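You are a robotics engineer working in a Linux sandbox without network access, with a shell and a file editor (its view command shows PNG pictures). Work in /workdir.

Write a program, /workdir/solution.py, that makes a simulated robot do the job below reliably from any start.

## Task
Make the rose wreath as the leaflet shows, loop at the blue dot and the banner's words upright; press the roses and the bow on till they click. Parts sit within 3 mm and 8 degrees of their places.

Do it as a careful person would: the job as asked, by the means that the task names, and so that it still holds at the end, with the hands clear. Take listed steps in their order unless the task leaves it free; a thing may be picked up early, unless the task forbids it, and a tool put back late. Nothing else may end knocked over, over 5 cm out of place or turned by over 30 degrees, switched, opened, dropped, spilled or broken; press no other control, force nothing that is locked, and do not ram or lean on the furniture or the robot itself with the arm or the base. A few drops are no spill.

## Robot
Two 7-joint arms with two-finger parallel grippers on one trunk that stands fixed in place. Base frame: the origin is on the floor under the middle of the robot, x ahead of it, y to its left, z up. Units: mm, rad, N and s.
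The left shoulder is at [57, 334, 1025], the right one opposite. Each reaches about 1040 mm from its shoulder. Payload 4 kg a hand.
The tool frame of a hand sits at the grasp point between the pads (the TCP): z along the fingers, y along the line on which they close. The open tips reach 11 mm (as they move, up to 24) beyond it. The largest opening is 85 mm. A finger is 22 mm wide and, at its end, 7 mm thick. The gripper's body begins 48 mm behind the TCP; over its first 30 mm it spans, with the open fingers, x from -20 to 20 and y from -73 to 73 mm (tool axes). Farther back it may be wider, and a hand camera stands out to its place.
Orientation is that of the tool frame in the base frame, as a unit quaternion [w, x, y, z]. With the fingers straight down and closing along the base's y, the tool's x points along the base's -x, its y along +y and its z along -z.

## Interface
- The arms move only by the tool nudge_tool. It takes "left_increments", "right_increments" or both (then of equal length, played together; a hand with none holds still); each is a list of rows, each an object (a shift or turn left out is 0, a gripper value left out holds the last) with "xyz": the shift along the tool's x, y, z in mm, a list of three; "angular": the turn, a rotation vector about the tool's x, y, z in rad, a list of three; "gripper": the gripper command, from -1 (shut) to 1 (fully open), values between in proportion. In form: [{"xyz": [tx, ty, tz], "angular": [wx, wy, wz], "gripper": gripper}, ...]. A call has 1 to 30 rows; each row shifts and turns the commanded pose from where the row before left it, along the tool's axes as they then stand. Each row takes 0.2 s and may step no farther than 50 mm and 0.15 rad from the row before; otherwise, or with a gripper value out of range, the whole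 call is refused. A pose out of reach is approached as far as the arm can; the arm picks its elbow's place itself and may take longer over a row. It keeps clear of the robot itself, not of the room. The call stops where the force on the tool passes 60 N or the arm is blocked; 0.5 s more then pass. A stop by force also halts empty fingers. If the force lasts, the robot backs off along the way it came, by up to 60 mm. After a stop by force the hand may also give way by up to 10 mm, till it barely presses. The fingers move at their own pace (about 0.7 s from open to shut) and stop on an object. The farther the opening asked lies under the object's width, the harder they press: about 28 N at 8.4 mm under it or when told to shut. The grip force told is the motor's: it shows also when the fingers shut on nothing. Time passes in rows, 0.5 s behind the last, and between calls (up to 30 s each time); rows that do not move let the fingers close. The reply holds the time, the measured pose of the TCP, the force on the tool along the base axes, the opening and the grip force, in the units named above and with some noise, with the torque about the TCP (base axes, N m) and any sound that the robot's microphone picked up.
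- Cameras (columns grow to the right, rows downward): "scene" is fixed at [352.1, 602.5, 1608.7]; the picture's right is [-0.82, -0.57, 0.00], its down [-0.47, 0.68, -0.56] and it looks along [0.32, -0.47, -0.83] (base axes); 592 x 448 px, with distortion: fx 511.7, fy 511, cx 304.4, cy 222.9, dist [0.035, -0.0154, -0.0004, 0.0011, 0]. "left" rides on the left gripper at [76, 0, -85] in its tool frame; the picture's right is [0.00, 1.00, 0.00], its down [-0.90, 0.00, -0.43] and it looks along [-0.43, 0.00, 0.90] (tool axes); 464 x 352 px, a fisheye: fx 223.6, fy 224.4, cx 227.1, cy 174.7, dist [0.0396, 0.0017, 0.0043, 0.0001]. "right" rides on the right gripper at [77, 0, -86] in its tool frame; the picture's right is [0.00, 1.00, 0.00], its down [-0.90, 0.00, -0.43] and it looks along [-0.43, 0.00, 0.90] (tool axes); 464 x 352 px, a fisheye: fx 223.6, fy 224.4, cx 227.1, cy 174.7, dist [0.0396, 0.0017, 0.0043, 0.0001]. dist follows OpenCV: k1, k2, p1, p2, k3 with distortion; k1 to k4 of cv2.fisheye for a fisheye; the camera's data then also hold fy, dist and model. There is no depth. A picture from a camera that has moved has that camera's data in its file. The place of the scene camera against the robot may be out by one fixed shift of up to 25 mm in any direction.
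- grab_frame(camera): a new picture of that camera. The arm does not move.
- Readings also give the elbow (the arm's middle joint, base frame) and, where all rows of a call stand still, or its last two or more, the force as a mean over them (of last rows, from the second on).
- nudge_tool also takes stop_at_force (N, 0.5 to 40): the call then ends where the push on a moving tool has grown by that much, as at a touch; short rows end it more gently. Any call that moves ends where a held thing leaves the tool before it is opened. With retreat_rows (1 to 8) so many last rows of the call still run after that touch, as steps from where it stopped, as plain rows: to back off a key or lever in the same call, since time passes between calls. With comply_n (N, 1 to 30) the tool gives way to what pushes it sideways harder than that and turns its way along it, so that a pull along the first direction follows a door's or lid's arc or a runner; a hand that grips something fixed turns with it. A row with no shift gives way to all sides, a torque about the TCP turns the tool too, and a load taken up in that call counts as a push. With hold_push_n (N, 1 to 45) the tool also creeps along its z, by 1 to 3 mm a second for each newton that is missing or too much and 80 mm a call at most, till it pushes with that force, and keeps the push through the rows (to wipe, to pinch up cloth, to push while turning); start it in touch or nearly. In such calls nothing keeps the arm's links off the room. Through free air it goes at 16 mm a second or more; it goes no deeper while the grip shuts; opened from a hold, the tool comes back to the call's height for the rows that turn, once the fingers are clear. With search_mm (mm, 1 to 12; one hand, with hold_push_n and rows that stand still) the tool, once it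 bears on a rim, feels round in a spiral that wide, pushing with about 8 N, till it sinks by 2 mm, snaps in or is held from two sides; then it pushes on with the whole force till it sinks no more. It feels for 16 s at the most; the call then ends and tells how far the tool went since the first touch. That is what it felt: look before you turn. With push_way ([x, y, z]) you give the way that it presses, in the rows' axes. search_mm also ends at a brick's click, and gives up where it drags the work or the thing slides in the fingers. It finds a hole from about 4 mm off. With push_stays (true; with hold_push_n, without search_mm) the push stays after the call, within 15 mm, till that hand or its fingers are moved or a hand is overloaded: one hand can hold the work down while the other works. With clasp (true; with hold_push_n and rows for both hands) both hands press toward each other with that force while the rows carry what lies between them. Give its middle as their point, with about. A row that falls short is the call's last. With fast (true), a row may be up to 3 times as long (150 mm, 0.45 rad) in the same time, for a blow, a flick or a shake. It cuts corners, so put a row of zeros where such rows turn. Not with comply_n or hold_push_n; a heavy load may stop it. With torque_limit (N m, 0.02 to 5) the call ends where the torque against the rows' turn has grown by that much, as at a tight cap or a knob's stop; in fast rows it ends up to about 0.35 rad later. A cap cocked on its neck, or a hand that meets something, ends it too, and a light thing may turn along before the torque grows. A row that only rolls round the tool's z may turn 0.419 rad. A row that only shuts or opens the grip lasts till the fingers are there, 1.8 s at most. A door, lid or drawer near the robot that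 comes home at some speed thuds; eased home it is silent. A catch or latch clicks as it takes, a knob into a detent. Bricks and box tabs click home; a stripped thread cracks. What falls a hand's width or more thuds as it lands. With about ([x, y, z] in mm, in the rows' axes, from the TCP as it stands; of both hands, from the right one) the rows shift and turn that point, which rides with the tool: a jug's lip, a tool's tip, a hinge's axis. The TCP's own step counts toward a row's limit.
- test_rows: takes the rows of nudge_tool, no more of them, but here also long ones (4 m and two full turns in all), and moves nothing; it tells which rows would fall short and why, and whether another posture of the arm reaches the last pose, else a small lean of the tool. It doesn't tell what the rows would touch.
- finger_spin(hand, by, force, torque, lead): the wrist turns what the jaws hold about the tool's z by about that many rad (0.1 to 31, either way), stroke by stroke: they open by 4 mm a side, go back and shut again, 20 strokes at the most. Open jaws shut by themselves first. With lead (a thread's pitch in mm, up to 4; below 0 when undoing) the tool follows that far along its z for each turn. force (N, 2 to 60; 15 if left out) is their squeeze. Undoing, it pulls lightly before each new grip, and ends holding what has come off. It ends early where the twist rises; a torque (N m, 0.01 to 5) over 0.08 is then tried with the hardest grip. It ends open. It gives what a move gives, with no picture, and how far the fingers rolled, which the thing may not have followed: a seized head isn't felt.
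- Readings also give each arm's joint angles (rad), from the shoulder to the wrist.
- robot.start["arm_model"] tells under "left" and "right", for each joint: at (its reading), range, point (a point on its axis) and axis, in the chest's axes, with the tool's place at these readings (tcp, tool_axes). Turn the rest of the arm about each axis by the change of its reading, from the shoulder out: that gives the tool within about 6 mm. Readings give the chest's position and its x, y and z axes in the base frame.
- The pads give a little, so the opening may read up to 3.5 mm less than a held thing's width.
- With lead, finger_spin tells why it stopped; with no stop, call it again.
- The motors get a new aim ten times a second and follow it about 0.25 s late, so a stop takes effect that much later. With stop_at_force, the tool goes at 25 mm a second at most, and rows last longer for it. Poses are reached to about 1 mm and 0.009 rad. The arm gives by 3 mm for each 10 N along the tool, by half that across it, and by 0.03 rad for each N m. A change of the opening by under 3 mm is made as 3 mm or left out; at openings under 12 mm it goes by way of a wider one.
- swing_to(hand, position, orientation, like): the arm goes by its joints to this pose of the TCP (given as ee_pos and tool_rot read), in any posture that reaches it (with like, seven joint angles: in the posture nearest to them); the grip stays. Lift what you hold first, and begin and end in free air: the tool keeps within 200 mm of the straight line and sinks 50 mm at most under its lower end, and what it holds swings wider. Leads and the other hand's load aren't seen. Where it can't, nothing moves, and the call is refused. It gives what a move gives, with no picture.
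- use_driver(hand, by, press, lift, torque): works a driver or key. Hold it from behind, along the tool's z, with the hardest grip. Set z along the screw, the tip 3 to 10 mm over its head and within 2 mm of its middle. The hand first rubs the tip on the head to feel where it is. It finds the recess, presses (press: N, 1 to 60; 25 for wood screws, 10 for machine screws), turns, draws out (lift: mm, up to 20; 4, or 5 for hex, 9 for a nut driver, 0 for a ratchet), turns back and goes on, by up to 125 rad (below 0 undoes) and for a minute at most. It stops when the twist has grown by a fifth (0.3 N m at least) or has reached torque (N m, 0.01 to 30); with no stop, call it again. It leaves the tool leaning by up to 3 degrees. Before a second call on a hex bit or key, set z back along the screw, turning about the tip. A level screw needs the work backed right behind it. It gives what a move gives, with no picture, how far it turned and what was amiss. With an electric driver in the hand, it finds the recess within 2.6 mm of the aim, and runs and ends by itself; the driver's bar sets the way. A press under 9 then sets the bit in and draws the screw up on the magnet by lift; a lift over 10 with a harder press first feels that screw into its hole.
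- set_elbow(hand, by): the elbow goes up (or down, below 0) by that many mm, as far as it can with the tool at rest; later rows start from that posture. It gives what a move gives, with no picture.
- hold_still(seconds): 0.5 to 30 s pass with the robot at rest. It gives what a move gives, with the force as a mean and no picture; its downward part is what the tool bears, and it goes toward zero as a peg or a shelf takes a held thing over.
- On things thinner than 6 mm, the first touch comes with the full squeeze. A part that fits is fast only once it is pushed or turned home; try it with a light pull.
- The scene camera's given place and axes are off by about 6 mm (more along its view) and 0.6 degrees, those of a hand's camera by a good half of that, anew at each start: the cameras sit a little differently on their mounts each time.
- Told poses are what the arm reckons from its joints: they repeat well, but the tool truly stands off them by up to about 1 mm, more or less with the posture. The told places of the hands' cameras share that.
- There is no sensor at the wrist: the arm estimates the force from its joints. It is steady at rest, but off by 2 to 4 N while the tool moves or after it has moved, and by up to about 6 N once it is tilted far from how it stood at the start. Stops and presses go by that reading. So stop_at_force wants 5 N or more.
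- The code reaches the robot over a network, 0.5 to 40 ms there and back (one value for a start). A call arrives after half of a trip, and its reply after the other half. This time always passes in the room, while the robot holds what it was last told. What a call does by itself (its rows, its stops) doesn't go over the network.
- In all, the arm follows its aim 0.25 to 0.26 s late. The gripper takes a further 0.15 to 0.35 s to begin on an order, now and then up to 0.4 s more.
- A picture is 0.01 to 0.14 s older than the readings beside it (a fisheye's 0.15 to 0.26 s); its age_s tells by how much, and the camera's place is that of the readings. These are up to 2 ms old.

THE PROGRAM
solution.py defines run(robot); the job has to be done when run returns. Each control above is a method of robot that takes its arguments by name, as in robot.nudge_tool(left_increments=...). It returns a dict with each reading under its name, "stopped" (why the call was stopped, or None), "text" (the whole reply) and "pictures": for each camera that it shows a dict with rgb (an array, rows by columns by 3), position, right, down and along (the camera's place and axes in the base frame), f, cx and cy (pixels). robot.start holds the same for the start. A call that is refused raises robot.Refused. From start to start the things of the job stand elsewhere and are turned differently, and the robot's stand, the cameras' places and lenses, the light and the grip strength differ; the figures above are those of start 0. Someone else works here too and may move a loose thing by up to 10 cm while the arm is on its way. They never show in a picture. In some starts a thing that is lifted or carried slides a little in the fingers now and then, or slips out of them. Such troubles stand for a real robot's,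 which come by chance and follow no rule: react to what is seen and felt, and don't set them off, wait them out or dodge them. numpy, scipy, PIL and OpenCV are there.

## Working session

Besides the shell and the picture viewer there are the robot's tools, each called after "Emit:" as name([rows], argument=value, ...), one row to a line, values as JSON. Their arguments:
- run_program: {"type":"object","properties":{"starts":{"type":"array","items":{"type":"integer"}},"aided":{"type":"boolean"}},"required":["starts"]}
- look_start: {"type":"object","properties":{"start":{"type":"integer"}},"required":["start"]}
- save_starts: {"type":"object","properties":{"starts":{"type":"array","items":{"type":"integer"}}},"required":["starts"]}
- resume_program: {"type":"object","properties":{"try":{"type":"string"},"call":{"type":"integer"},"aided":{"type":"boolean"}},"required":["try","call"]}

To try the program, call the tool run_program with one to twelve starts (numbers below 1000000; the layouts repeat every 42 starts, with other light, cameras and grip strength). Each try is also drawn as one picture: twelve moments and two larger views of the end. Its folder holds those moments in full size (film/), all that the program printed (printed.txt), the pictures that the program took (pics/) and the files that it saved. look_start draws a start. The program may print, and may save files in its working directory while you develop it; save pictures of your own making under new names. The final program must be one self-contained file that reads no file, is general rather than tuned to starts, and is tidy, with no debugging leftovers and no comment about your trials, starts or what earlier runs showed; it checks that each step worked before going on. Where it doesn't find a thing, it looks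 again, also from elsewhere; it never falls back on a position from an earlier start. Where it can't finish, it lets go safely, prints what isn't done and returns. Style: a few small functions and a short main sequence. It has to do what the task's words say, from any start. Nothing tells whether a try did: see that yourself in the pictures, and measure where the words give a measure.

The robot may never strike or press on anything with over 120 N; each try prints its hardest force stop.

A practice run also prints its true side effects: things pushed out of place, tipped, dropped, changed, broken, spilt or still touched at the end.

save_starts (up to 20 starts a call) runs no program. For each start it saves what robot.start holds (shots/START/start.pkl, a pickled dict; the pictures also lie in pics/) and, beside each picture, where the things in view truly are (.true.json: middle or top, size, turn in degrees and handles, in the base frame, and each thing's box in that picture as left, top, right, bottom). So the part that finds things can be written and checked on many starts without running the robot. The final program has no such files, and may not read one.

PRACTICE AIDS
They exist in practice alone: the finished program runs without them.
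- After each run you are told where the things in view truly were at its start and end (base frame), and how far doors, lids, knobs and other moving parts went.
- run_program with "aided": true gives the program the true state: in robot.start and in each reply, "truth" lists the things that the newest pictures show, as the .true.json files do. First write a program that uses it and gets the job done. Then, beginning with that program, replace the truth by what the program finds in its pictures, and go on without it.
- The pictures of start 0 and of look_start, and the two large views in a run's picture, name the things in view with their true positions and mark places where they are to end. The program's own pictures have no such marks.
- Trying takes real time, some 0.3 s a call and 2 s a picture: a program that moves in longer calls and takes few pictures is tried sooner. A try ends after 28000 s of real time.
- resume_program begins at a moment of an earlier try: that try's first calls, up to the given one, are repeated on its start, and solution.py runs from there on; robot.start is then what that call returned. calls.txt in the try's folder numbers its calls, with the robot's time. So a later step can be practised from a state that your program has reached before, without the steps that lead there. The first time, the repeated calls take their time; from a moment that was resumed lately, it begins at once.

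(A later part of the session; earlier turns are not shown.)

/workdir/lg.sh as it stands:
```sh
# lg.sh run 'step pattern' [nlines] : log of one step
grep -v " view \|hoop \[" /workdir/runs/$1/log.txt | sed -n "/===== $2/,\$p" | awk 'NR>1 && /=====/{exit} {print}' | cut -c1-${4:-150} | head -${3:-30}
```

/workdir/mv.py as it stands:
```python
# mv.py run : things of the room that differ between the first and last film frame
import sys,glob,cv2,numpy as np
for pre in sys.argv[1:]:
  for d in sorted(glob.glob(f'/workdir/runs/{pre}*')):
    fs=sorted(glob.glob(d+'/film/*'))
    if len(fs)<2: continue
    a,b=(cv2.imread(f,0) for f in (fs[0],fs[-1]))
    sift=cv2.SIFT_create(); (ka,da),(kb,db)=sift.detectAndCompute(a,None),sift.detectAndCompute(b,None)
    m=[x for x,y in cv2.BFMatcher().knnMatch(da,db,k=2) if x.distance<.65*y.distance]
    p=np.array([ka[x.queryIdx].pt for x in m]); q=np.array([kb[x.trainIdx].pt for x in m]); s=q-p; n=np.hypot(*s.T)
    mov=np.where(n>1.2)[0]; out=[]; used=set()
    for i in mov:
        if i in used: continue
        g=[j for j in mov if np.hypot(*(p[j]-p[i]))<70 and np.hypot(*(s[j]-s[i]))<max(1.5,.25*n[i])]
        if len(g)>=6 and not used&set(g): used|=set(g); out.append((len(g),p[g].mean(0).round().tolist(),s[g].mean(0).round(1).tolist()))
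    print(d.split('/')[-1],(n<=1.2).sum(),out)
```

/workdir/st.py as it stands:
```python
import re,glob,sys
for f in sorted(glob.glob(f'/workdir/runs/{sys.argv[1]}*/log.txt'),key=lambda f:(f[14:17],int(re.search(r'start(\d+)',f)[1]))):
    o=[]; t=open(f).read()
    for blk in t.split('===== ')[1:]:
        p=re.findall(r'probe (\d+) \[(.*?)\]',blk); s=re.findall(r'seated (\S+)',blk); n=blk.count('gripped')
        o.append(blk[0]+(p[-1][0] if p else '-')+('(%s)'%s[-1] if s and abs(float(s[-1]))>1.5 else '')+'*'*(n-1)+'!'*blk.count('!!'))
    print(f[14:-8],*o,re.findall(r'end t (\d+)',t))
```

Emit:
run_program(starts=[263,272,273,274,275,279,282,284,288,292])

```text
start 263: the program ran to its end; ended at 896 s after 626 calls; force stops 0; side effects: none; picture: runs/062_start263/film.png
truly, at the start (base frame, mm): wreath hoop middle [587.0, 11.0, 765.0], turned -95.0 degrees; greeting banner middle [646.0, 297.0, 769.0], turned -91.0 degrees; hanging loop middle [550.0, 210.0, 769.0], turned 179.0 degrees; leaf pair middle [438.0, 393.0, 768.0], turned -91.0 degrees; leaf pair middle [436.0, 301.0, 768.0], turned -91.0 degrees; leaf pair middle [434.0, 209.0, 768.0], turned -91.0 degrees; leaf pair middle [496.0, 392.0, 768.0], turned -91.0 degrees; leaf pair middle [494.0, 300.0, 768.0], turned -91.0 degrees; leaf pair middle [492.0, 208.0, 768.0], turned -91.0 degrees; leaf pair middle [554.0, 391.0, 768.0], turned -91.0 degrees; leaf pair middle [552.0, 299.0, 768.0], turned -91.0 degrees; wreath rose middle [547.0, -365.0, 774.0], turned 9.0 degrees; wreath rose middle [400.0, -197.0, 774.0], turned -63.0 degrees; wreath rose middle [639.0, -300.0, 774.0], turned -92.0 degrees; wreath rose middle [400.0, -431.0, 774.0], turned 90.0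 degrees; wreath rose middle [529.0, -453.0, 765.0], turned -116.0 degrees
truly, at the end (base frame, mm): wreath hoop middle [585.0, 12.0, 765.0], turned -96.0 degrees; greeting banner middle [601.0, 11.0, 761.0], turned -96.0 degrees; hanging loop middle [696.0, 1.0, 765.0], turned -95.0 degrees; leaf pair middle [651.0, -55.0, 767.0], turned -25.0 degrees; leaf pair middle [495.0, -11.0, 767.0], turned -145.0 degrees; leaf pair middle [531.0, -63.0, 767.0], turned -105.0 degrees; leaf pair middle [610.0, 102.0, 767.0], turned 94.0 degrees; leaf pair middle [662.0, 64.0, 767.0], turned 54.0 degrees; leaf pair middle [592.0, -81.0, 767.0], turned -65.0 degrees; leaf pair middle [502.0, 52.0, 767.0], turned -5.0 degrees; leaf pair middle [547.0, 96.0, 767.0], turned -46.0 degrees; wreath rose middle [662.0, 64.0, 789.0], turned -79.0 degrees; wreath rose middle [611.0, 101.0, 789.0], turned -123.0 degrees; wreath rose middle [650.0, -55.0, 789.0], turned -19.0 degrees; wreath rose middle [592.0, -81.0, 789.0], turned 128.0 degrees; wreath rose middle [495.0, -11.0, 789.0], turned -15.0 degrees

start 272: the program ran to its end; ended at 871 s after 620 calls; force stops 0; side effects: none; picture: runs/062_start272/film.png
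truly, at the start (base frame, mm): wreath hoop middle [634.0, 70.0, 765.0], turned -94.0 degrees; greeting banner middle [685.0, 355.0, 769.0], turned -90.0 degrees; hanging loop middle [591.0, 266.0, 769.0], turned 180.0 degrees; leaf pair middle [475.0, 447.0, 768.0], turned -90.0 degrees; leaf pair middle [475.0, 355.0, 768.0], turned -90.0 degrees; leaf pair middle [475.0, 263.0, 768.0], turned -90.0 degrees; leaf pair middle [533.0, 447.0, 768.0], turned -90.0 degrees; leaf pair middle [533.0, 355.0, 768.0], turned -90.0 degrees; leaf pair middle [533.0, 263.0, 768.0], turned -90.0 degrees; leaf pair middle [591.0, 447.0, 768.0], turned -90.0 degrees; leaf pair middle [591.0, 355.0, 768.0], turned -90.0 degrees; wreath rose middle [595.0, -211.0, 774.0], turned 103.0 degrees; wreath rose middle [499.0, -111.0, 774.0], turned -24.0 degrees; wreath rose middle [727.0, -225.0, 774.0], turned -147.0 degrees; wreath rose middle [437.0, -386.0, 768.0], turned -78.0 degrees; wreath rose middle [590.0, -340.0, 774.0], turned -37.0 degrees
truly, at the end (base frame, mm): wreath hoop middle [610.0, 72.0, 765.0], turned -94.0 degrees; greeting banner middle [627.0, 71.0, 761.0], turned -94.0 degrees; hanging loop middle [722.0, 63.0, 765.0], turned -95.0 degrees; leaf pair middle [677.0, 7.0, 767.0], turned -24.0 degrees; leaf pair middle [620.0, -21.0, 767.0], turned -64.0 degrees; leaf pair middle [558.0, -4.0, 767.0], turned -104.0 degrees; leaf pair middle [686.0, 127.0, 767.0], turned -124.0 degrees; leaf pair middle [521.0, 47.0, 767.0], turned -144.0 degrees; leaf pair middle [571.0, 155.0, 767.0], turned -44.0 degrees; wreath rose middle [558.0, -5.0, 789.0], turned 116.0 degrees; wreath rose middle [521.0, 47.0, 789.0], turned -8.0 degrees; wreath rose middle [677.0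, 7.0, 789.0], turned 149.0 degrees; wreath rose middle [620.0, -21.0, 789.0], turned -30.0 degrees; wreath rose middle [686.0, 126.0, 789.0], turned -20.0 degrees; wreath rose middle [526.0, 110.0, 789.0], turned -34.0 degrees; wreath rose middle [570.0, 156.0, 789.0], turned 60.0 degrees

start 273: the program ran to its end; ended at 785 s after 581 calls; force stops 0; side effects: none; picture: runs/062_start273/film.png
truly, at the start (base frame, mm): wreath hoop middle [695.0, -32.0, 765.0], turned -92.0 degrees; greeting banner middle [786.0, 259.0, 769.0], turned -87.0 degrees; hanging loop middle [698.0, 165.0, 769.0], turned -177.0 degrees; leaf pair middle [571.0, 338.0, 768.0], turned -87.0 degrees; leaf pair middle [576.0, 247.0, 768.0], turned -87.0 degrees; leaf pair middle [582.0, 155.0, 768.0], turned -87.0 degrees; leaf pair middle [629.0, 342.0, 768.0], turned -87.0 degrees; leaf pair middle [634.0, 250.0, 768.0], turned -87.0 degrees; leaf pair middle [640.0, 158.0, 768.0], turned -87.0 degrees; leaf pair middle [687.0, 345.0, 768.0], turned -87.0 degrees; leaf pair middle [692.0, 254.0, 768.0], turned -87.0 degrees; wreath rose middle [721.0, -354.0, 774.0], turned -142.0 degrees; wreath rose middle [616.0, -222.0, 774.0], turned -103.0 degrees; wreath rose middle [801.0, -335.0, 774.0], turned -91.0 degrees; wreath rose middle [585.0, -416.0, 774.0], turned -89.0 degrees; wreath rose middle [697.0, -453.0, 774.0], turned -72.0 degrees
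truly, at the end (base frame, mm): wreath hoop middle [620.0, -36.0, 765.0], turned -92.0 degrees; greeting banner middle [636.0, -36.0, 761.0], turned -91.0 degrees; hanging loop middle [731.0, -38.0, 765.0], turned -91.0 degrees; leaf pair middle [532.0, -1.0, 767.0], turned 179.0 degrees; leaf pair middle [531.0, -65.0, 767.0], turned -141.0 degrees; leaf pair middle [689.0, -98.0, 767.0], turned -21.0 degrees; leaf pair middle [575.0, 46.0, 767.0], turned -41.0 degrees; leaf pair middle [638.0, 55.0, 767.0], turned -81.0 degrees; leaf pair middle [692.0, 22.0, 767.0], turned -122.0 degrees; leaf pair middle [570.0, -115.0, 767.0], turned -97.0 degrees; leaf pair middle [633.0, -128.0, 767.0], turned -62.0 degrees; wreath rose middle [692.0, 22.0, 789.0], turned -113.0 degrees; wreath rose middle [638.0, 56.0, 789.0], turned -72.0 degrees; wreath rose middle [575.0, 46.0, 789.0], turned -48.0 degrees; wreath rose middle [633.0, -128.0, 789.0], turned -28.0 degrees; wreath rose middle [531.0, -65.0, 789.0], turned -33.0 degrees
Peg 6: the leaf pair does not sit right.

start 274: the program ran to its end; ended at 751 s after 558 calls; force stops 0; side effects: none; picture: runs/062_start274/film.png
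truly, at the start (base frame, mm): wreath hoop middle [541.0, 70.0, 765.0], turned -89.0 degrees; greeting banner middle [650.0, 357.0, 769.0], turned -89.0 degrees; hanging loop middle [558.0, 266.0, 769.0], turned -179.0 degrees; leaf pair middle [438.0, 445.0, 768.0], turned -89.0 degrees; leaf pair middle [440.0, 353.0, 768.0], turned -89.0 degrees; leaf pair middle [442.0, 261.0, 768.0], turned -89.0 degrees; leaf pair middle [496.0, 446.0, 768.0], turned -89.0 degrees; leaf pair middle [498.0, 354.0, 768.0], turned -89.0 degrees; leaf pair middle [500.0, 262.0, 768.0], turned -89.0 degrees; leaf pair middle [554.0, 447.0, 768.0], turned -89.0 degrees; leaf pair middle [556.0, 355.0, 768.0], turned -89.0 degrees; wreath rose middle [511.0, -251.0, 774.0], turned -140.0 degrees; wreath rose middle [479.0, -106.0, 774.0], turned -87.0 degrees; wreath rose middle [661.0, -225.0, 774.0], turned -34.0 degrees; wreath rose middle [400.0, -313.0, 774.0], turned -110.0 degrees; wreath rose middle [550.0, -372.0, 774.0], turned 39.0 degrees
truly, at the end (base frame, mm): wreath hoop middle [539.0, 71.0, 765.0], turned -89.0 degrees; greeting banner middle [555.0, 72.0, 761.0], turned -89.0 degrees; hanging loop middle [651.0, 72.0, 765.0], turned -89.0 degrees; leaf pair middle [451.0, 102.0, 767.0], turned -180.0 degrees; leaf pair middle [494.0, -10.0, 767.0], turned -99.0 degrees; leaf pair middle [556.0, -20.0, 767.0], turned -59.0 degrees; leaf pair middle [611.0, 13.0, 767.0], turned -19.0 degrees; leaf pair middle [610.0, 131.0, 767.0], turned -119.0 degrees; leaf pair middle [452.0, 39.0, 767.0], turned -139.0 degrees; wreath rose middle [610.0, 132.0, 789.0], turned 130.0 degrees; wreath rose middle [554.0, 163.0, 789.0], turned -73.0 degrees; wreath rose middle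 [611.0, 12.0, 789.0], turned -19.0 degrees; wreath rose middle [452.0, 102.0, 789.0], turned -157.0 degrees; wreath rose middle [452.0, 38.0, 789.0], turned 86.0 degrees; wreath rose middle [494.0, -10.0, 789.0], turned -34.0 degrees; wreath rose middle [557.0, -20.0, 789.0], turned -37.0 degrees

start 275: the program ran to its end; ended at 780 s after 591 calls; force stops 0; side effects: none; picture: runs/062_start275/film.png
truly, at the start (base frame, mm): wreath hoop middle [581.0, -32.0, 765.0], turned -88.0 degrees; greeting banner middle [685.0, 255.0, 769.0], turned -90.0 degrees; hanging loop middle [591.0, 166.0, 769.0], turned 180.0 degrees; leaf pair middle [475.0, 347.0, 768.0], turned -90.0 degrees; leaf pair middle [475.0, 255.0, 768.0], turned -90.0 degrees; leaf pair middle [475.0, 163.0, 768.0], turned -90.0 degrees; leaf pair middle [533.0, 347.0, 768.0], turned -90.0 degrees; leaf pair middle [533.0, 255.0, 768.0], turned -90.0 degrees; leaf pair middle [533.0, 163.0, 768.0], turned -90.0 degrees; leaf pair middle [591.0, 347.0, 768.0], turned -90.0 degrees; leaf pair middle [591.0, 255.0, 768.0], turned -90.0 degrees; wreath rose middle [591.0, -361.0, 774.0], turned -143.0 degrees; wreath rose middle [477.0, -285.0, 774.0], turned -166.0 degrees; wreath rose middle [693.0, -351.0, 774.0], turned -94.0 degrees; wreath rose middle [514.0, -449.0, 774.0], turned -70.0 degrees; wreath rose middle [592.0, -434.0, 774.0], turned -94.0 degrees
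truly, at the end (base frame, mm): wreath hoop middle [582.0, -29.0, 765.0], turned -88.0 degrees; greeting banner middle [599.0, -29.0, 761.0], turned -88.0 degrees; hanging loop middle [694.0, -25.0, 765.0], turned -87.0 degrees; leaf pair middle [539.0, -112.0, 767.0], turned -98.0 degrees; leaf pair middle [602.0, -120.0, 767.0], turned -58.0 degrees; leaf pair middle [656.0, -86.0, 767.0], turned -17.0 degrees; leaf pair middle [652.0, 33.0, 767.0], turned -118.0 degrees; leaf pair middle [595.0, 63.0, 767.0], turned 102.0 degrees; leaf pair middle [493.0, -1.0, 767.0], turned -178.0 degrees; leaf pair middle [532.0, 50.0, 767.0], turned -38.0 degrees; leaf pair middle [496.0, -64.0, 767.0], turned -138.0 degrees; wreath rose middle [651.0, 33.0, 789.0], turned -108.0 degrees; wreath rose middle [496.0, -64.0, 789.0], turned -145.0 degrees; wreath rose middle [656.0, -87.0, 789.0], turned -70.0 degrees; wreath rose middle [602.0, -120.0, 789.0], turned -31.0 degrees; wreath rose middle [595.0, 63.0, 789.0], turned -56.0 degrees

start 279: the program ran to its end; ended at 979 s after 677 calls; force stops 0; side effects: none; picture: runs/062_start279/film.png
truly, at the start (base frame, mm): wreath hoop middle [693.0, -92.0, 765.0], turned -90.0 degrees; greeting banner middle [723.0, 196.0, 769.0], turned -91.0 degrees; hanging loop middle [627.0, 110.0, 769.0], turned 179.0 degrees; leaf pair middle [515.0, 293.0, 768.0], turned -91.0 degrees; leaf pair middle [513.0, 202.0, 768.0], turned -91.0 degrees; leaf pair middle [511.0, 110.0, 768.0], turned -91.0 degrees; leaf pair middle [573.0, 292.0, 768.0], turned -91.0 degrees; leaf pair middle [571.0, 200.0, 768.0], turned -91.0 degrees; leaf pair middle [569.0, 108.0, 768.0], turned -91.0 degrees; leaf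 pair middle [631.0, 291.0, 768.0], turned -91.0 degrees; leaf pair middle [629.0, 199.0, 768.0], turned -91.0 degrees; wreath rose middle [642.0, -415.0, 774.0], turned 22.0 degrees; wreath rose middle [510.0, -278.0, 774.0], turned 119.0 degrees; wreath rose middle [705.0, -343.0, 774.0], turned -92.0 degrees; wreath rose middle [469.0, -502.0, 765.0], turned 153.0 degrees; wreath rose middle [665.0, -489.0, 774.0], turned 165.0 degrees
truly, at the end (base frame, mm): wreath hoop middle [599.0, -89.0, 765.0], turned -90.0 degrees; greeting banner middle [616.0, -88.0, 761.0], turned -90.0 degrees; hanging loop middle [711.0, -88.0, 765.0], turned -90.0 degrees; leaf pair middle [671.0, -149.0, 767.0], turned -19.0 degrees; leaf pair middle [617.0, -180.0, 767.0], turned -59.0 degrees; leaf pair middle [512.0, -121.0, 767.0], turned -139.0 degrees; leaf pair middle [512.0, -57.0, 767.0], turned -179.0 degrees; leaf pair middle [615.0, 3.0, 767.0], turned -79.0 degrees; leaf pair middle [553.0, -9.0, 767.0], turned -39.0 degrees; leaf pair middle [670.0, -28.0, 767.0], turned 61.0 degrees; leaf pair middle [554.0, -170.0, 767.0], turned -99.0 degrees; wreath rose middle [670.0, -29.0, 789.0], turned 48.0 degrees; wreath rose middle [512.0, -121.0, 789.0], turned 142.0 degrees; wreath rose middle [552.0, -9.0, 789.0], turned -62.0 degrees; wreath rose middle [616.0, -180.0, 789.0], turned -112.0 degrees; wreath rose middle [615.0, 3.0, 789.0], turned -144.0 degrees

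start 282: the program ran to its end; ended at 2301 s after 1232 calls; force stops 0; side effects: none; picture: runs/062_start282/film.png
truly, at the start (base frame, mm): wreath hoop middle [582.0, -19.0, 765.0], turned -89.0 degrees; greeting banner middle [685.0, 255.0, 769.0], turned -90.0 degrees; hanging loop middle [591.0, 166.0, 769.0], turned 180.0 degrees; leaf pair middle [475.0, 347.0, 768.0], turned -90.0 degrees; leaf pair middle [475.0, 255.0, 768.0], turned -90.0 degrees; leaf pair middle [475.0, 163.0, 768.0], turned -90.0 degrees; leaf pair middle [533.0, 347.0, 768.0], turned -90.0 degrees; leaf pair middle [533.0, 255.0, 768.0], turned -90.0 degrees; leaf pair middle [533.0, 163.0, 768.0], turned -90.0 degrees; leaf pair middle [591.0, 347.0, 768.0], turned -90.0 degrees; leaf pair middle [591.0, 255.0, 768.0], turned -90.0 degrees; wreath rose middle [631.0, -336.0, 774.0], turned 56.0 degrees; wreath rose middle [472.0, -282.0, 774.0], turned 113.0 degrees; wreath rose middle [757.0, -333.0, 765.0], turned 119.0 degrees; wreath rose middle [480.0, -494.0, 768.0], turned 25.0 degrees; wreath rose middle [594.0, -429.0, 774.0], turned -87.0 degrees
truly, at the end (base frame, mm): wreath hoop middle [579.0, -17.0, 765.0], turned -89.0 degrees; greeting banner middle [595.0, -16.0, 761.0], turned -89.0 degrees; hanging loop middle [690.0, -15.0, 765.0], turned -90.0 degrees; leaf pair middle [597.0, -107.0, 767.0], turned -58.0 degrees; leaf pair middle [534.0, -97.0, 767.0], turned -99.0 degrees; leaf pair middle [492.0, -49.0, 767.0], turned -138.0 degrees; leaf pair middle [531.0, 64.0, 767.0], turned -38.0 degrees; leaf pair middle [491.0, 14.0, 767.0], turned -179.0 degrees; leaf pair middle [649.0, 45.0, 767.0], turned -119.0 degrees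; wreath rose middle [631.0, -336.0, 774.0], turned 56.0 degrees; wreath rose middle [472.0, -282.0, 774.0], turned 113.0 degrees; wreath rose middle [757.0, -333.0, 765.0], turned 119.0 degrees; wreath rose middle [480.0, -494.0, 768.0], turned 25.0 degrees; wreath rose middle [594.0, -429.0, 774.0], turned -87.0 degrees; wreath rose middle [718.0, -209.0, 774.0], turned 86.0 degrees; wreath rose middle [605.0, -207.0, 774.0], turned 168.0 degrees
Peg 0: the left arm was stopped: stopped in row 8 (left hand): the held thing left the tool; the commanded pose is now the measured one.
Peg 2: the left arm was stopped: stopped in row 6 (left hand): the held thing left the tool; the commanded pose is now the measured one.
Peg 8: no loose leaf pair is to be seen.
Peg 8: no loose leaf pair is to be seen.
Peg 8: no loose leaf pair is to be seen.
Peg 8: no loose leaf pair is to be seen.
Peg 8: no loose leaf pair is to be seen.
Peg 8: no loose leaf pair is to be seen.
Peg 8: no loose leaf pair is to be seen.
Peg 8: no loose leaf pair is to be seen.
Stopped: the leaf pair for peg 8 could not be put on.
Not done: leaf pair on peg 8, white rose on peg 1, white rose on peg 6, pink rose on peg 2, pink rose on peg 5, yellow rose on peg 3, yellow rose on peg 8, red rose on peg 4, red rose on peg 7, bow on peg 0

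start 284: the program ran to its end; ended at 783 s after 595 calls; force stops 0; side effects: none; picture: runs/062_start284/film.png
truly, at the start (base frame, mm): wreath hoop middle [525.0, 8.0, 765.0], turned -89.0 degrees; greeting banner middle [635.0, 305.0, 769.0], turned -90.0 degrees; hanging loop middle [541.0, 216.0, 769.0], turned 180.0 degrees; leaf pair middle [425.0, 397.0, 768.0], turned -90.0 degrees; leaf pair middle [425.0, 305.0, 768.0], turned -90.0 degrees; leaf pair middle [425.0, 213.0, 768.0], turned -90.0 degrees; leaf pair middle [483.0, 397.0, 768.0], turned -90.0 degrees; leaf pair middle [483.0, 305.0, 768.0], turned -90.0 degrees; leaf pair middle [483.0, 213.0, 768.0], turned -90.0 degrees; leaf pair middle [541.0, 397.0, 768.0], turned -90.0 degrees; leaf pair middle [541.0, 305.0, 768.0], turned -90.0 degrees; wreath rose middle [519.0, -268.0, 774.0], turned -171.0 degrees; wreath rose middle [443.0, -190.0, 774.0], turned 103.0 degrees; wreath rose middle [672.0, -290.0, 774.0], turned 139.0 degrees; wreath rose middle [464.0, -397.0, 774.0], turned -61.0 degrees; wreath rose middle [551.0, -371.0, 774.0], turned -90.0 degrees
truly, at the end (base frame, mm): wreath hoop middle [521.0, 10.0, 765.0], turned -90.0 degrees; greeting banner middle [537.0, 11.0, 761.0], turned -90.0 degrees; hanging loop middle [633.0, 11.0, 765.0], turned -90.0 degrees; leaf pair middle [536.0, 102.0, 767.0], turned -79.0 degrees; leaf pair middle [474.0, 91.0, 767.0], turned -39.0 degrees; leaf pair middle [592.0, -49.0, 767.0], turned -19.0 degrees; leaf pair middle [475.0, -70.0, 767.0], turned -99.0 degrees; leaf pair middle [592.0, 70.0, 767.0], turned -119.0 degrees; leaf pair middle [433.0, 42.0, 767.0], turned -179.0 degrees; leaf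 pair middle [434.0, -22.0, 767.0], turned -139.0 degrees; leaf pair middle [538.0, -81.0, 767.0], turned -59.0 degrees; wreath rose middle [592.0, 71.0, 789.0], turned -140.0 degrees; wreath rose middle [537.0, 102.0, 789.0], turned 128.0 degrees; wreath rose middle [593.0, -49.0, 789.0], turned 164.0 degrees; wreath rose middle [434.0, 41.0, 789.0], turned -96.0 degrees; wreath rose middle [434.0, -22.0, 789.0], turned -41.0 degrees

start 288: the program ran to its end; ended at 1863 s after 1156 calls; force stops 0; side effects: none; picture: runs/062_start288/film.png
truly, at the start (base frame, mm): wreath hoop middle [651.0, 64.0, 765.0], turned -85.0 degrees; greeting banner middle [742.0, 349.0, 769.0], turned -92.0 degrees; hanging loop middle [645.0, 263.0, 769.0], turned 178.0 degrees; leaf pair middle [535.0, 448.0, 768.0], turned -92.0 degrees; leaf pair middle [532.0, 356.0, 768.0], turned -92.0 degrees; leaf pair middle [529.0, 264.0, 768.0], turned -92.0 degrees; leaf pair middle [593.0, 446.0, 768.0], turned -92.0 degrees; leaf pair middle [590.0, 354.0, 768.0], turned -92.0 degrees; leaf pair middle [587.0, 262.0, 768.0], turned -92.0 degrees; leaf pair middle [651.0, 444.0, 768.0], turned -92.0 degrees; leaf pair middle [648.0, 352.0, 768.0], turned -92.0 degrees; wreath rose middle [631.0, -256.0, 774.0], turned 55.0 degrees; wreath rose middle [571.0, -153.0, 774.0], turned -90.0 degrees; wreath rose middle [784.0, -260.0, 774.0], turned 5.0 degrees; wreath rose middle [480.0, -356.0, 768.0], turned -64.0 degrees; wreath rose middle [645.0, -362.0, 774.0], turned 46.0 degrees
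truly, at the end (base frame, mm): wreath hoop middle [610.0, 67.0, 765.0], turned -86.0 degrees; greeting banner middle [626.0, 69.0, 761.0], turned -85.0 degrees; hanging loop middle [721.0, 76.0, 765.0], turned -86.0 degrees; leaf pair middle [526.0, 29.0, 767.0], turned -135.0 degrees; leaf pair middle [558.0, 143.0, 767.0], turned -35.0 degrees; leaf pair middle [570.0, -17.0, 767.0], turned -95.0 degrees; leaf pair middle [520.0, 92.0, 767.0], turned -176.0 degrees; leaf pair middle [634.0, -23.0, 767.0], turned -55.0 degrees; leaf pair middle [686.0, 13.0, 767.0], turned -15.0 degrees; leaf pair middle [677.0, 132.0, 767.0], turned -116.0 degrees; wreath rose middle [677.0, 132.0, 789.0], turned -40.0 degrees; wreath rose middle [619.0, 160.0, 789.0], turned -83.0 degrees; wreath rose middle [558.0, 144.0, 789.0], turned 45.0 degrees; wreath rose middle [633.0, -23.0, 789.0], turned -3.0 degrees; wreath rose middle [526.0, 29.0, 789.0], turned 89.0 degrees; wreath rose middle [570.0, -17.0, 789.0], turned -76.0 degrees
Peg 0: the bow does not sit right.
Peg 0: no loose bow is to be seen.
Peg 0: no loose bow is to be seen.
Peg 0: no loose bow is to be seen.
Peg 0: no loose bow is to be seen.
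Peg 0: no loose bow is to be seen.
Peg 0: no loose bow is to be seen.
Peg 0: no loose bow is to be seen.
Stopped: the bow for peg 0 could not be put on.
Not done: bow on peg 0

start 292: the program ran to its end; ended at 1073 s after 731 calls; force stops 0; side effects: none; picture: runs/062_start292/film.png
truly, at the start (base frame, mm): wreath hoop middle [675.0, -32.0, 765.0], turned -91.0 degrees; greeting banner middle [735.0, 255.0, 769.0], turned -90.0 degrees; hanging loop middle [641.0, 166.0, 769.0], turned 180.0 degrees; leaf pair middle [525.0, 347.0, 768.0], turned -90.0 degrees; leaf pair middle [525.0, 255.0, 768.0], turned -90.0 degrees; leaf pair middle [525.0, 163.0, 768.0], turned -90.0 degrees; leaf pair middle [583.0, 347.0, 768.0], turned -90.0 degrees; leaf pair middle [583.0, 255.0, 768.0], turned -90.0 degrees; leaf pair middle [583.0, 163.0, 768.0], turned -90.0 degrees; leaf pair middle [641.0, 347.0, 768.0], turned -90.0 degrees; leaf pair middle [641.0, 255.0, 768.0], turned -90.0 degrees; wreath rose middle [599.0, -367.0, 774.0], turned -155.0 degrees; wreath rose middle [533.0, -188.0, 765.0], turned 132.0 degrees; wreath rose middle [735.0, -368.0, 774.0], turned -93.0 degrees; wreath rose middle [516.0, -384.0, 774.0], turned 70.0 degrees; wreath rose middle [643.0, -511.0, 765.0], turned -175.0 degrees
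truly, at the end (base frame, mm): wreath hoop middle [622.0, -32.0, 765.0], turned -92.0 degrees; greeting banner middle [639.0, -33.0, 761.0], turned -92.0 degrees; hanging loop middle [734.0, -36.0, 765.0], turned -92.0 degrees; leaf pair middle [537.0, 3.0, 767.0], turned 178.0 degrees; leaf pair middle [579.0, 50.0, 767.0], turned -42.0 degrees; leaf pair middle [534.0, -61.0, 767.0], turned -142.0 degrees; leaf pair middle [573.0, -111.0, 767.0], turned -102.0 degrees; leaf pair middle [635.0, -124.0, 767.0], turned -62.0 degrees; leaf pair middle [691.0, -94.0, 767.0], turned -22.0 degrees; leaf pair middle [642.0, 58.0, 767.0], turned -81.0 degrees; leaf pair middle [695.0, 25.0, 767.0], turned -122.0 degrees; wreath rose middle [696.0, 25.0, 789.0], turned 142.0 degrees; wreath rose middle [534.0, -61.0, 789.0], turned 94.0 degrees; wreath rose middle [579.0, 50.0, 789.0], turned -51.0 degrees; wreath rose middle [536.0, 3.0, 789.0], turned 146.0 degrees; wreath rose middle [573.0, -111.0, 789.0], turned -80.0 degrees
```

```bash
cd /workdir; python st.py 062; python mv.py 062; sh lg.sh 062_start282 'leaf pair 2' 14 170 | grep -v "pinch\|tries"; sh lg.sh 062_start282 'leaf pair 8' 16 170 | grep -v "pinch\|tries";  sh lg.sh 062_start288 'bow 0' 70 170| grep -v "pinch" | head -50
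```

```text
062_start263 b0 l0 l0 l0 l0 l0 l0 l0 l0 l0 w0 w0 p0 p0* y0 y0 r0 r0 b4* ['896']
062_start272 b0 l0 l0 l0 l0 l0 l0 l3 l0 l0 w0 w0 p0 p0 y0 y0 r0 r0 b0* ['870']
062_start273 b0 l0 l0 l0 l0 l1 l0 l0! l0 l0 w0 w0 p0 p0 y0 y0 r0 r0 b0 ['784']
062_start274 b0 l0 l0 l5 l0 l0 l0 l0 l0 l0 w0 w0 p0 p0 y0 y0 r0 r0 b0 ['751']
062_start275 b0 l0 l0 l0 l0 l0 l0 l0 l3 l0 w0 w0 p0 p0 y0 y0 r0 r0 b0 ['780']
062_start279 b0 l0 l0 l0 l0 l0 l0 l3 l0 l0 w0 w0 p0 p0 y0 y0 r0 r0** b4* ['978']
062_start282 b0 l0**! l0 l1(5.31)*! l0 l0 l0 l0 l0 l-!!!!!!!!!! ['2301']
062_start284 b0 l0 l2 l0 l0 l0 l0 l0 l0 l0 w2 w0 p0 p0 y1 y2 r0 r0 b4 ['783']
062_start288 b0 l0 l0 l0 l0 l0 l0 l0 l4 l0 w0 w5 p0 p0 y0 y0* r0 r0 b4!!!!!!!!!! ['1863']
062_start292 b0 l0 l4 l0 l0 l0 l0 l0 l0 l0 w0 w0 p0* p2* y0 y0** r2 r2 b0 ['1073']
062_start263 191 [(21, [348.0, 76.0], [12.5, -4.0]), (7, [459.0, 93.0], [14.4, -5.9])]
062_start272 382 []
062_start273 473 []
062_start274 242 []
062_start275 312 []
062_start279 405 [(6, [373.0, 196.0], [119.6, 149.2])]
062_start282 345 []
062_start284 298 []
062_start288 510 []
062_start292 394 []
c156 ===== leaf pair 2 t 235.40
c159 first <590.3 347.1 763.4|90.0 0.8 -0.2> 0.06
c159 plan leaf pair <590.3 347.1 763.4|90.0 0.8 -0.2> 0.06 True 0.22 0.00 30 [90.0 0.0 0.0]
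c161 plan leaf pair <590.4 347.2 763.1|89.9 0.0 0.0> 0.07 True 0.00 0.00 30 [89.9 0.0 0.0]
c166 gripped 16.10 41.90
c169 in hand <-0.3 0.1 -0.2|-0.2 0.7 -0.1> 0.05
c169 peg [-1.2 0.5 0.0] 0.21 [0.9 -0.5 15.3]
c170    event stopped in row 6 (left hand): the held thing left the tool; the commanded pose is now the measured one None 
c170 !! Peg 2: the left arm was stopped: stopped in row 6 (left hand): the held thing left the tool; the commanded pose is now the measured one.
c177 check <7.2 5.4 -0.0|-4.6 -0.0 -0.0> 0.68
c180 first <582.2 83.9 751.7|82.1 0.5 -11.7> 0.27
c187 vein [9.0 10.6 11.6 4.0 9.9 11.2 15.8 16.7] 51.30
c187 plan leaf pair <586.6 80.1 768.4|80.0 -11.2 -50.4> 0.08 False 78.82 0.00 23 [65.4 -17.3 -32.9]
c333 ===== leaf pair 8 t 477.60
c336 first <728.2 459.4 757.8|150.5 15.1 0.9> 0.63
c343 untangle <744.5 500.6 776.8|-112.4 1.8 2.3> <742.8 468.0 758.8|-94.1 6.6 10.3> 0.79 0.68
c343 vein [0.7 -7.9 -0.5 -3.6 4.4 -6.4 -2.7 -5.9] 25.21
c343 poor <727.3 463.2 766.3|140.5 17.5 -168.9> 0.68
c355 first <748.0 520.3 769.4|78.7 14.5 -2.3> 0.44
c361 untangle <729.2 535.7 759.1|-36.6 0.1 18.0> <731.7 537.1 754.0|11.0 -10.7 3.5> 0.71 0.54
c361 vein [-1.2 -2.3 -0.7 -0.7 0.8 -1.4 -4.2 0.2] 171.04
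c361 poor <753.1 529.7 762.5|-93.4 7.1 -174.6> 0.54
c364 first <797.2 544.2 766.3|96.8 11.0 0.9> 0.47
c364 detour <810.5 519.1 875.0|-140.2 20.0 179.9> <817.2 486.4 875.0|-140.1 30.0 -180.0> 777.24
c370 untangle <777.3 537.5 761.4|166.7 9.1 -33.9> <771.2 527.3 757.6|-144.0 10.1 -7.4> 0.49 0.49
c370 vein [-2.3 -4.1 -0.7 -9.9 -3.3 -8.5 -4.8 -0.2] 139.05
c594 ===== bow 0 t 836.60
c597 first <783.6 -349.1 757.3|127.6 1.4 0.1> 0.04
c597 plan bow <783.6 -349.1 757.3|127.6 1.4 0.1> 0.04 True 10.87 0.00 34 [-232.4 -15.9 -12.2]
c599 plan bow <783.9 -349.5 756.0|127.8 0.0 -0.0> 0.05 True 9.51 0.00 34 [-232.2 -15.8 -12.3]
c621 gripped 15.50 16.30
c624 in hand <-1.4 -0.3 0.5|0.1 -1.3 -0.7> 0.04
c624 peg [0.8 0.2 0.0] 0.49 [-0.6 -1.5 9.5]
c629 probe 0 [0.0 0.0 0.0] 4.10 [-1.6 0.9 5.5] 17.70
c632 probe 1 [-0.1 1.5 0.0] 4.29 [-2.1 1.1 3.6] 17.20
c637 probe 2 [1.1 0.8 0.5] 3.30 [-2.3 0.3 5.1] 17.20
c642 probe 3 [1.3 -0.7 0.5] 4.50 [-0.4 -0.8 4.6] 17.40
c646 probe 4 [0.1 -1.5 -0.0] -0.27 [-0.2 -0.6 -2.2] 17.40
c647 seated 0.83 [0.1 0.8 0.7]
c648 in hand <0.2 -0.2 0.8|-0.1 -0.9 -0.2> 0.05
c648 on peg <0.0 -1.6 2.9|0.1 -0.8 0.6>
c651 check <-0.3 -0.4 1.5|-9.3 -0.1 -0.0> 0.05
c651 !! Peg 0: the bow does not sit right.
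c658 check <-0.3 1.0 1.5|-9.3 0.2 0.1> 0.05
c661 first <712.3 87.2 756.6|161.8 0.2 -11.3> 0.45
c667 tries (0.408, 66) (0.44, 69) (0.545, 26) (0.569, 28) (0.581, 21) (0.606, 19) (0.613, 91) (0.627, 22)
c667 poor <718.2 76.0 782.5|-87.7 8.8 65.7> 0.41
c670 first <492.9 -551.4 748.9|-85.7 7.4 13.2> 0.69
c677 tries (0.71, 16) (0.793, 45) (0.844, 93) (0.85, 92) (0.868, 91) (0.877, 74) (0.882, 84) (0.884, 92)
c677 poor <496.6 -553.0 749.9|-85.7 -5.1 15.5> 0.71
c689 first <709.3 88.0 753.8|-163.3 -5.5 3.2> 0.59
c695 tries (0.589, 51) (0.633, 50) (0.653, 16) (0.704, 15) (0.796, 26) (0.81, 95) (0.829, 93) (0.829, 96)
c695 poor <699.2 76.7 782.4|-154.0 -25.4 46.1> 0.59
c711 first <706.3 87.0 755.1|-163.7 -8.8 2.0> 0.61
c717 tries (0.597, 48) (0.613, 50) (0.661, 31) (0.672, 18) (0.693, 18) (0.756, 21) (0.834, 94) (0.853, 96)
c717 poor <700.0 76.1 780.9|-150.2 -27.8 41.2> 0.60
c721 first <492.2 -555.7 747.4|-95.1 -5.7 7.5> 0.69
c727 tries (0.704, 19) (0.891, 62) (0.906, 83) (0.931, 85) (0.944, 85) (0.957, 97) (0.97, 88) (0.987, 170)
c727 poor <496.6 -551.9 750.4|-94.0 13.2 13.9> 0.70
c727 !! Peg 0: no loose bow is to be seen.
c734 check <-0.2 1.1 1.5|-9.3 0.3 -0.0> 0.05
c737 first <492.2 -556.1 747.9|-90.1 7.3 6.2> 0.68
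c744 tries (0.706, 17) (0.805, 90) (0.811, 91) (0.814, 91) (0.823, 90) (0.871, 93) (0.896, 142) (0.904, 87)
c744 poor <497.7 -555.8 750.4|-85.7 -0.6 17.4> 0.71
c756 first <711.0 89.5 750.2|-165.1 -6.6 -3.6> 0.61
c762 tries (0.612, 46) (0.664, 14) (0.682, 40) (0.774, 26) (0.797, 27) (0.808, 97) (0.826, 107) (0.875, 99)
c762 poor <707.3 77.1 775.9|-144.9 -29.4 38.4> 0.61
c765 first <492.0 -556.2 746.5|-92.1 2.0 5.0> 0.67
c772 tries (0.708, 15) (0.822, 89) (0.875, 91) (0.881, 150) (0.885, 91) (0.917, 84) (0.925, 91) (0.968, 88)
c772 poor <497.2 -555.5 750.0|-85.7 -4.8 15.2> 0.71
c788 first <706.5 86.0 759.4|-168.3 -8.9 -0.6> 0.76
c794 tries (0.589, 20) (0.667, 102) (0.674, 96) (0.683, 18) (0.775, 28) (0.797, 28) (0.816, 100) (0.818, 20)
c794 poor <704.9 76.1 775.8|-138.2 -16.8 12.5> 0.59
c797 first <493.0 -552.5 748.7|-86.8 7.1 10.8> 0.68
c804 tries (0.704, 15) (0.864, 142) (0.876, 62) (0.898, 86) (0.906, 94) (0.908, 94) (0.908, 95) (0.967, 87)
c804 poor <496.9 -553.7 749.6|-84.3 -3.8 14.9> 0.70
```

```bash
cd /workdir; wc -l p/*.py hooks.py; cat p/1_base.py p/2_view.py
```

```text
  107 p/1_base.py
  132 p/2_view.py
   82 p/3_kinds.py
  182 p/4_fit.py
  148 p/5_hoop.py
  194 p/6_arm.py
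  714 p/7_job.py
   15 p/9_main.py
   66 hooks.py
 1640 total
from contextlib import suppress
from copy import deepcopy
from functools import cache
from itertools import product

import cv2
import numpy as np
from scipy import ndimage
from scipy.optimize import least_squares
from scipy.spatial import KDTree
from scipy.spatial.transform import Rotation

TABLE, BOARD, HOOP_TOP, PEG_TOP = 750., 756., 760., 780.5
HOOP_OUT, HOOP_IN, PEG_CIRCLE, DOT, COLLAR = 114., 70.8, 92., 11.7, 16.
SHOULDER = {'left': np.array([60., 330., 1025.]), 'right': np.array([60., -330., 1025.])}
UPPER_ARM, FOREARM, HAND = 421., 314., 309.5
UP = np.array([0., 0., 1.])
DOWN = np.diag([-1., 1., -1.])
ELBOW_UP = [-.4, .5, -.9, 1.5, .4, 1.4, 2.5]
CAMERA_AT = np.array([76.8, 0., -85.5])
CAMERA_AXES = Rotation.from_euler('zy', [90, -25.485], degrees=True).as_matrix()


class Trouble(Exception):
    """A step did not go as expected."""


# ---------------------------------------------------------------- geometry

def frame(at=(0, 0, 0), axes=np.eye(3)):
    pose = np.eye(4)
    pose[:3, :3], pose[:3, 3] = axes, at
    return pose


def turn(axis, degrees):
    i, j = {'x': (1, 2), 'y': (2, 0), 'z': (0, 1)}[axis]
    c, s = np.cos(np.radians(degrees)), np.sin(np.radians(degrees))
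    pose = np.eye(4)
    pose[[i, i, j, j], [i, j, i, j]] = c, -s, s, c
    return pose


def carry(pose, points):
    return points @ np.swapaxes(pose[..., :3, :3], -1, -2) + (pose[:3, 3] if pose.ndim == 2 else pose[..., None, :3, 3])


def raised(pose, by):
    return frame(by * UP) @ pose


def tool_pose(at, heading, tilt=0, lean=0):
    """Fingers down, turned to a heading, tilted about their closing line and leant across it."""
    return frame(at) @ turn('z', heading) @ turn('y', -tilt) @ turn('x', lean) @ frame(axes=DOWN)


def unit(degrees):
    a = np.radians(degrees)
    return np.stack([np.cos(a), np.sin(a), 0 * a], -1)


def heading_of(v):
    return np.degrees(np.arctan2(v[..., 1], v[..., 0]))


def slant_of(pose):
    return np.degrees(np.arccos(np.clip(pose[..., 2, 2], -1, 1)))


def wrapped(degrees, period=360):
    return (degrees + period / 2) % period - period / 2


def angle_between(a, b):
    return np.degrees(np.arccos(np.clip(((a * b)[..., :3, :3].sum((-1, -2)) - 1) / 2, -1, 1)))


def apart(a, b):
    return np.linalg.norm((np.asarray(a) - b)[..., :2], axis=-1)


def box(xs, ys, zs):
    return np.array(list(product(xs, ys, zs)), float)


def lathe(*rings):
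    return np.concatenate([r * unit(np.arange(0, 360, 20.)) + z * UP for r, z in rings])


def level_grid(low, high, z, step):
    x, y = np.meshgrid(np.arange(low[0], high[0], step), np.arange(low[1], high[1], step), indexing='ij')
    return np.stack([x, y, np.full_like(x, z)], -1)


def tip_reach(opening):
    return np.interp(opening, [0, 16, 30, 44, 60, 85], [24.1, 24.3, 23.6, 22.1, 18.9, 10.8])


def finger_pieces(opening):
    """Convex pieces that hold the fingers, in the tool frame."""
    y, z = opening / 2, tip_reach(opening)
    one = [box((-11, 11), (y, y + 7), (z - 38, z)),
           np.r_[box((-8, 8), (y + 6, y + 12), (z - 7,)), box((-13, 13), (y + 4, y + 19), (z - 44,))],
           np.r_[box((-15, 15), (y + 3, y + 36), (z - 46,)), box((-19, 19), (7, 52 + y / 2), (-72,))]]
    return one + [piece * [1, -1, 1] for piece in one]


# ---------------------------------------------------------------- pictures

def ramp(value, low, high):
    return np.clip((value - low) / (high - low), 0, 1)


def fill(image, pixels, value):
    cv2.fillConvexPoly(image, cv2.convexHull(np.int32(pixels * 16)), value, cv2.LINE_8, 4)


class View:
    """One picture of a hand camera, with the means to go between pixels and places."""

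    def __init__(self, picture, opening):
        self.raw = picture['rgb'].astype(np.float32)
        self.focal = np.array([picture['f'], picture['fy']])
        self.centre = np.array([picture['cx'], picture['cy']])
        self.dist, self.opening = picture['dist'], opening
        axes = np.array([picture['right'], picture['down'], picture['along']]).T
        self.tool = frame(picture['position'], Rotation.from_matrix(axes @ CAMERA_AXES.T).as_matrix()) @ frame(-CAMERA_AT)
        self.correct(np.zeros(6), np.ones(3))

    def mount(self, error):
        """Applies the error of the camera's mount: three shifts in mm and three turns in 1/100 rad."""
        self.at = carry(self.tool, CAMERA_AT + error[:3])
        self.axes = self.tool[:3, :3] @ Rotation.from_rotvec(error[3:] / 100).as_matrix() @ CAMERA_AXES
        return self

    def correct(self, error, gains):
        self.mount(error)
        self.rgb, self.masks, self.taken = self.raw * np.float32(gains), {}, {}
        v, u = np.indices(self.raw.shape[:2])
        hidden = np.uint8((np.hypot(u - self.centre[0], v - self.centre[1]) > 240) | (v > 305))
        for piece in finger_pieces(self.opening):
            fill(hidden, self.pixels(carry(self.tool, piece)), 1)
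        hidden[[0, -1]] = hidden[:, [0, -1]] = 1
        self.open = np.float32(1 - cv2.dilate(hidden, np.ones((5, 5))))
        self.bare = self.open.copy()
        return self

    def stretch(self, angle):
        return np.polyval([*self.dist[::-1], 1], angle * angle)

    def pixels(self, points):
        q = (points - self.at) @ self.axes
        r = np.hypot(q[..., :1], q[..., 1:2]) + 1e-9
        angle = np.minimum(np.arctan2(r, q[..., 2:]), 1.5)
        return self.centre + self.focal * q[..., :2] * angle * self.stretch(angle) / r

    def on_level(self, pixels, z):
        q = (pixels - self.centre) / self.focal
        angle = r = np.hypot(q[..., :1], q[..., 1:]) + 1e-9
        for _ in range(5):
            angle = r / self.stretch(angle)
        ray = np.concatenate([q / r * np.sin(angle), np.cos(angle)], -1) @ self.axes.T
        return self.at + ray * (z - self.at[2]) / ray[..., 2:]

    def sample(self, image, points):
        uv = np.float32(self.pixels(points))
        flat = uv.reshape(-1, uv.shape[-2], 2)
        return cv2.remap(image, flat[..., 0], flat[..., 1], cv2.INTER_LINEAR).reshape(uv.shape[:-1] + image.shape[2:])

    def ignore(self, colour, points):
        fill(self.taken.setdefault(colour, np.zeros_like(self.open)), self.pixels(points), 1)

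    def disregard(self, kind, pose):
        """Marks where a known part shows, so that it is not taken for another part or for the hoop."""
        points = carry(pose, kind.points)
        for span, index in kind.spans:
            if index is not None:
                self.ignore(kind.colours[index % 2], points[span])
                fill(self.bare, self.pixels(points[span]), 0)
        return self

    def clear(self, colour):
        """Where a colour can tell something of a loose part."""
        return self.open * (1 - cv2.dilate(self.taken.get(colour, 0 * self.open), disc(7)))

    def mask(self, colour):
        """How much each pixel has of a colour, from 0 to 1."""
        if colour not in self.masks:
            red, green, blue = np.moveaxis(cv2.GaussianBlur(self.rgb, (0, 0), .7), -1, 0)
            light = red + green + blue + 6
            self.masks[colour] = np.float32(COLOURS[colour]((red - green) / light, (blue - green) / light, np.log(light)))
        return self.masks[colour]


def disc(size):
    return cv2.getStructuringElement(cv2.MORPH_ELLIPSE, (size, size))


def closed(image, kernel):
    return cv2.morphologyEx(image, cv2.MORPH_CLOSE, kernel)


def opened(image, kernel):
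    return cv2.morphologyEx(image, cv2.MORPH_OPEN, kernel)


def clutter(*shares):
    """Coloured things, and small pale ones on the board."""
    board, coloured = COLOURS['board'](*shares), np.max([COLOURS[colour](*shares) for colour in ('green', 'blue', 'yellow', 'reddish')], 0)
    return (1 - board) * closed(np.maximum(board, coloured), disc(25))


def white_petals(a, b, light):
    """They have the table's hue, but are full of edges, and either amid the board or dark and with fine folds."""
    hue = COLOURS['pale'](a, b, light)
    edges = cv2.erode(closed(cv2.GaussianBlur(np.hypot(*np.gradient(light)), (0, 0), 1), disc(15)), disc(5))
    folds = hue * ramp(closed(light, disc(9)) - light, .02, .06)
    dark = ramp(light - np.percentile(light, 90), -.2, -.5) * cv2.dilate(opened(closed(folds, disc(13)), disc(11)), disc(7))
    amid = closed(opened(COLOURS['board'](a, b, light), disc(7)), np.ones((61, 61)))
    return opened(closed(hue * ramp(edges, .012, .028) * np.maximum(dark, amid), disc(5)), disc(7))


# a and b are the shares by which red and blue exceed green, light is the logarithm of the brightness
COLOURS = {
    'green': lambda a, b, light: ramp(a, .01, -.08) * ramp(b, -.03, -.07),
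    'blue': lambda a, b, light: ramp(b - a, -.04, .12) * ramp(b, -.08, -.03),
    'yellow': lambda a, b, light: ramp(b, -.13, -.21) * ramp(a, 0, .04),
    'reddish': lambda a, b, light: ramp(a + b, .02, .09) * ramp(a, .03, .07),
    'deep red': lambda a, b, light: ramp(a, .26, .34),
    'white': white_petals,
    'pale': lambda a, b, light: ramp(a - b, .21, .15) * ramp(abs(a - .04), .07, .04) * ramp(b, -.03, -.05),
    'even': lambda a, b, light: ramp(cv2.dilate(np.hypot(*np.gradient(light)), disc(3)), .04, .015),
    'paper': lambda a, b, light: ramp(b, -.055, -.038) * ramp(a, -.05, -.02) * ramp(a, .10, .06),
    'table': lambda a, b, light: ramp(a - b, .18, .15) * ramp(light - np.percentile(light, 90), -1., -.8),
    'board': lambda a, b, light: ramp(abs(a - .13), .06, .04) * ramp(abs(b + .12), .055, .04),
    'clutter': clutter,
}
```

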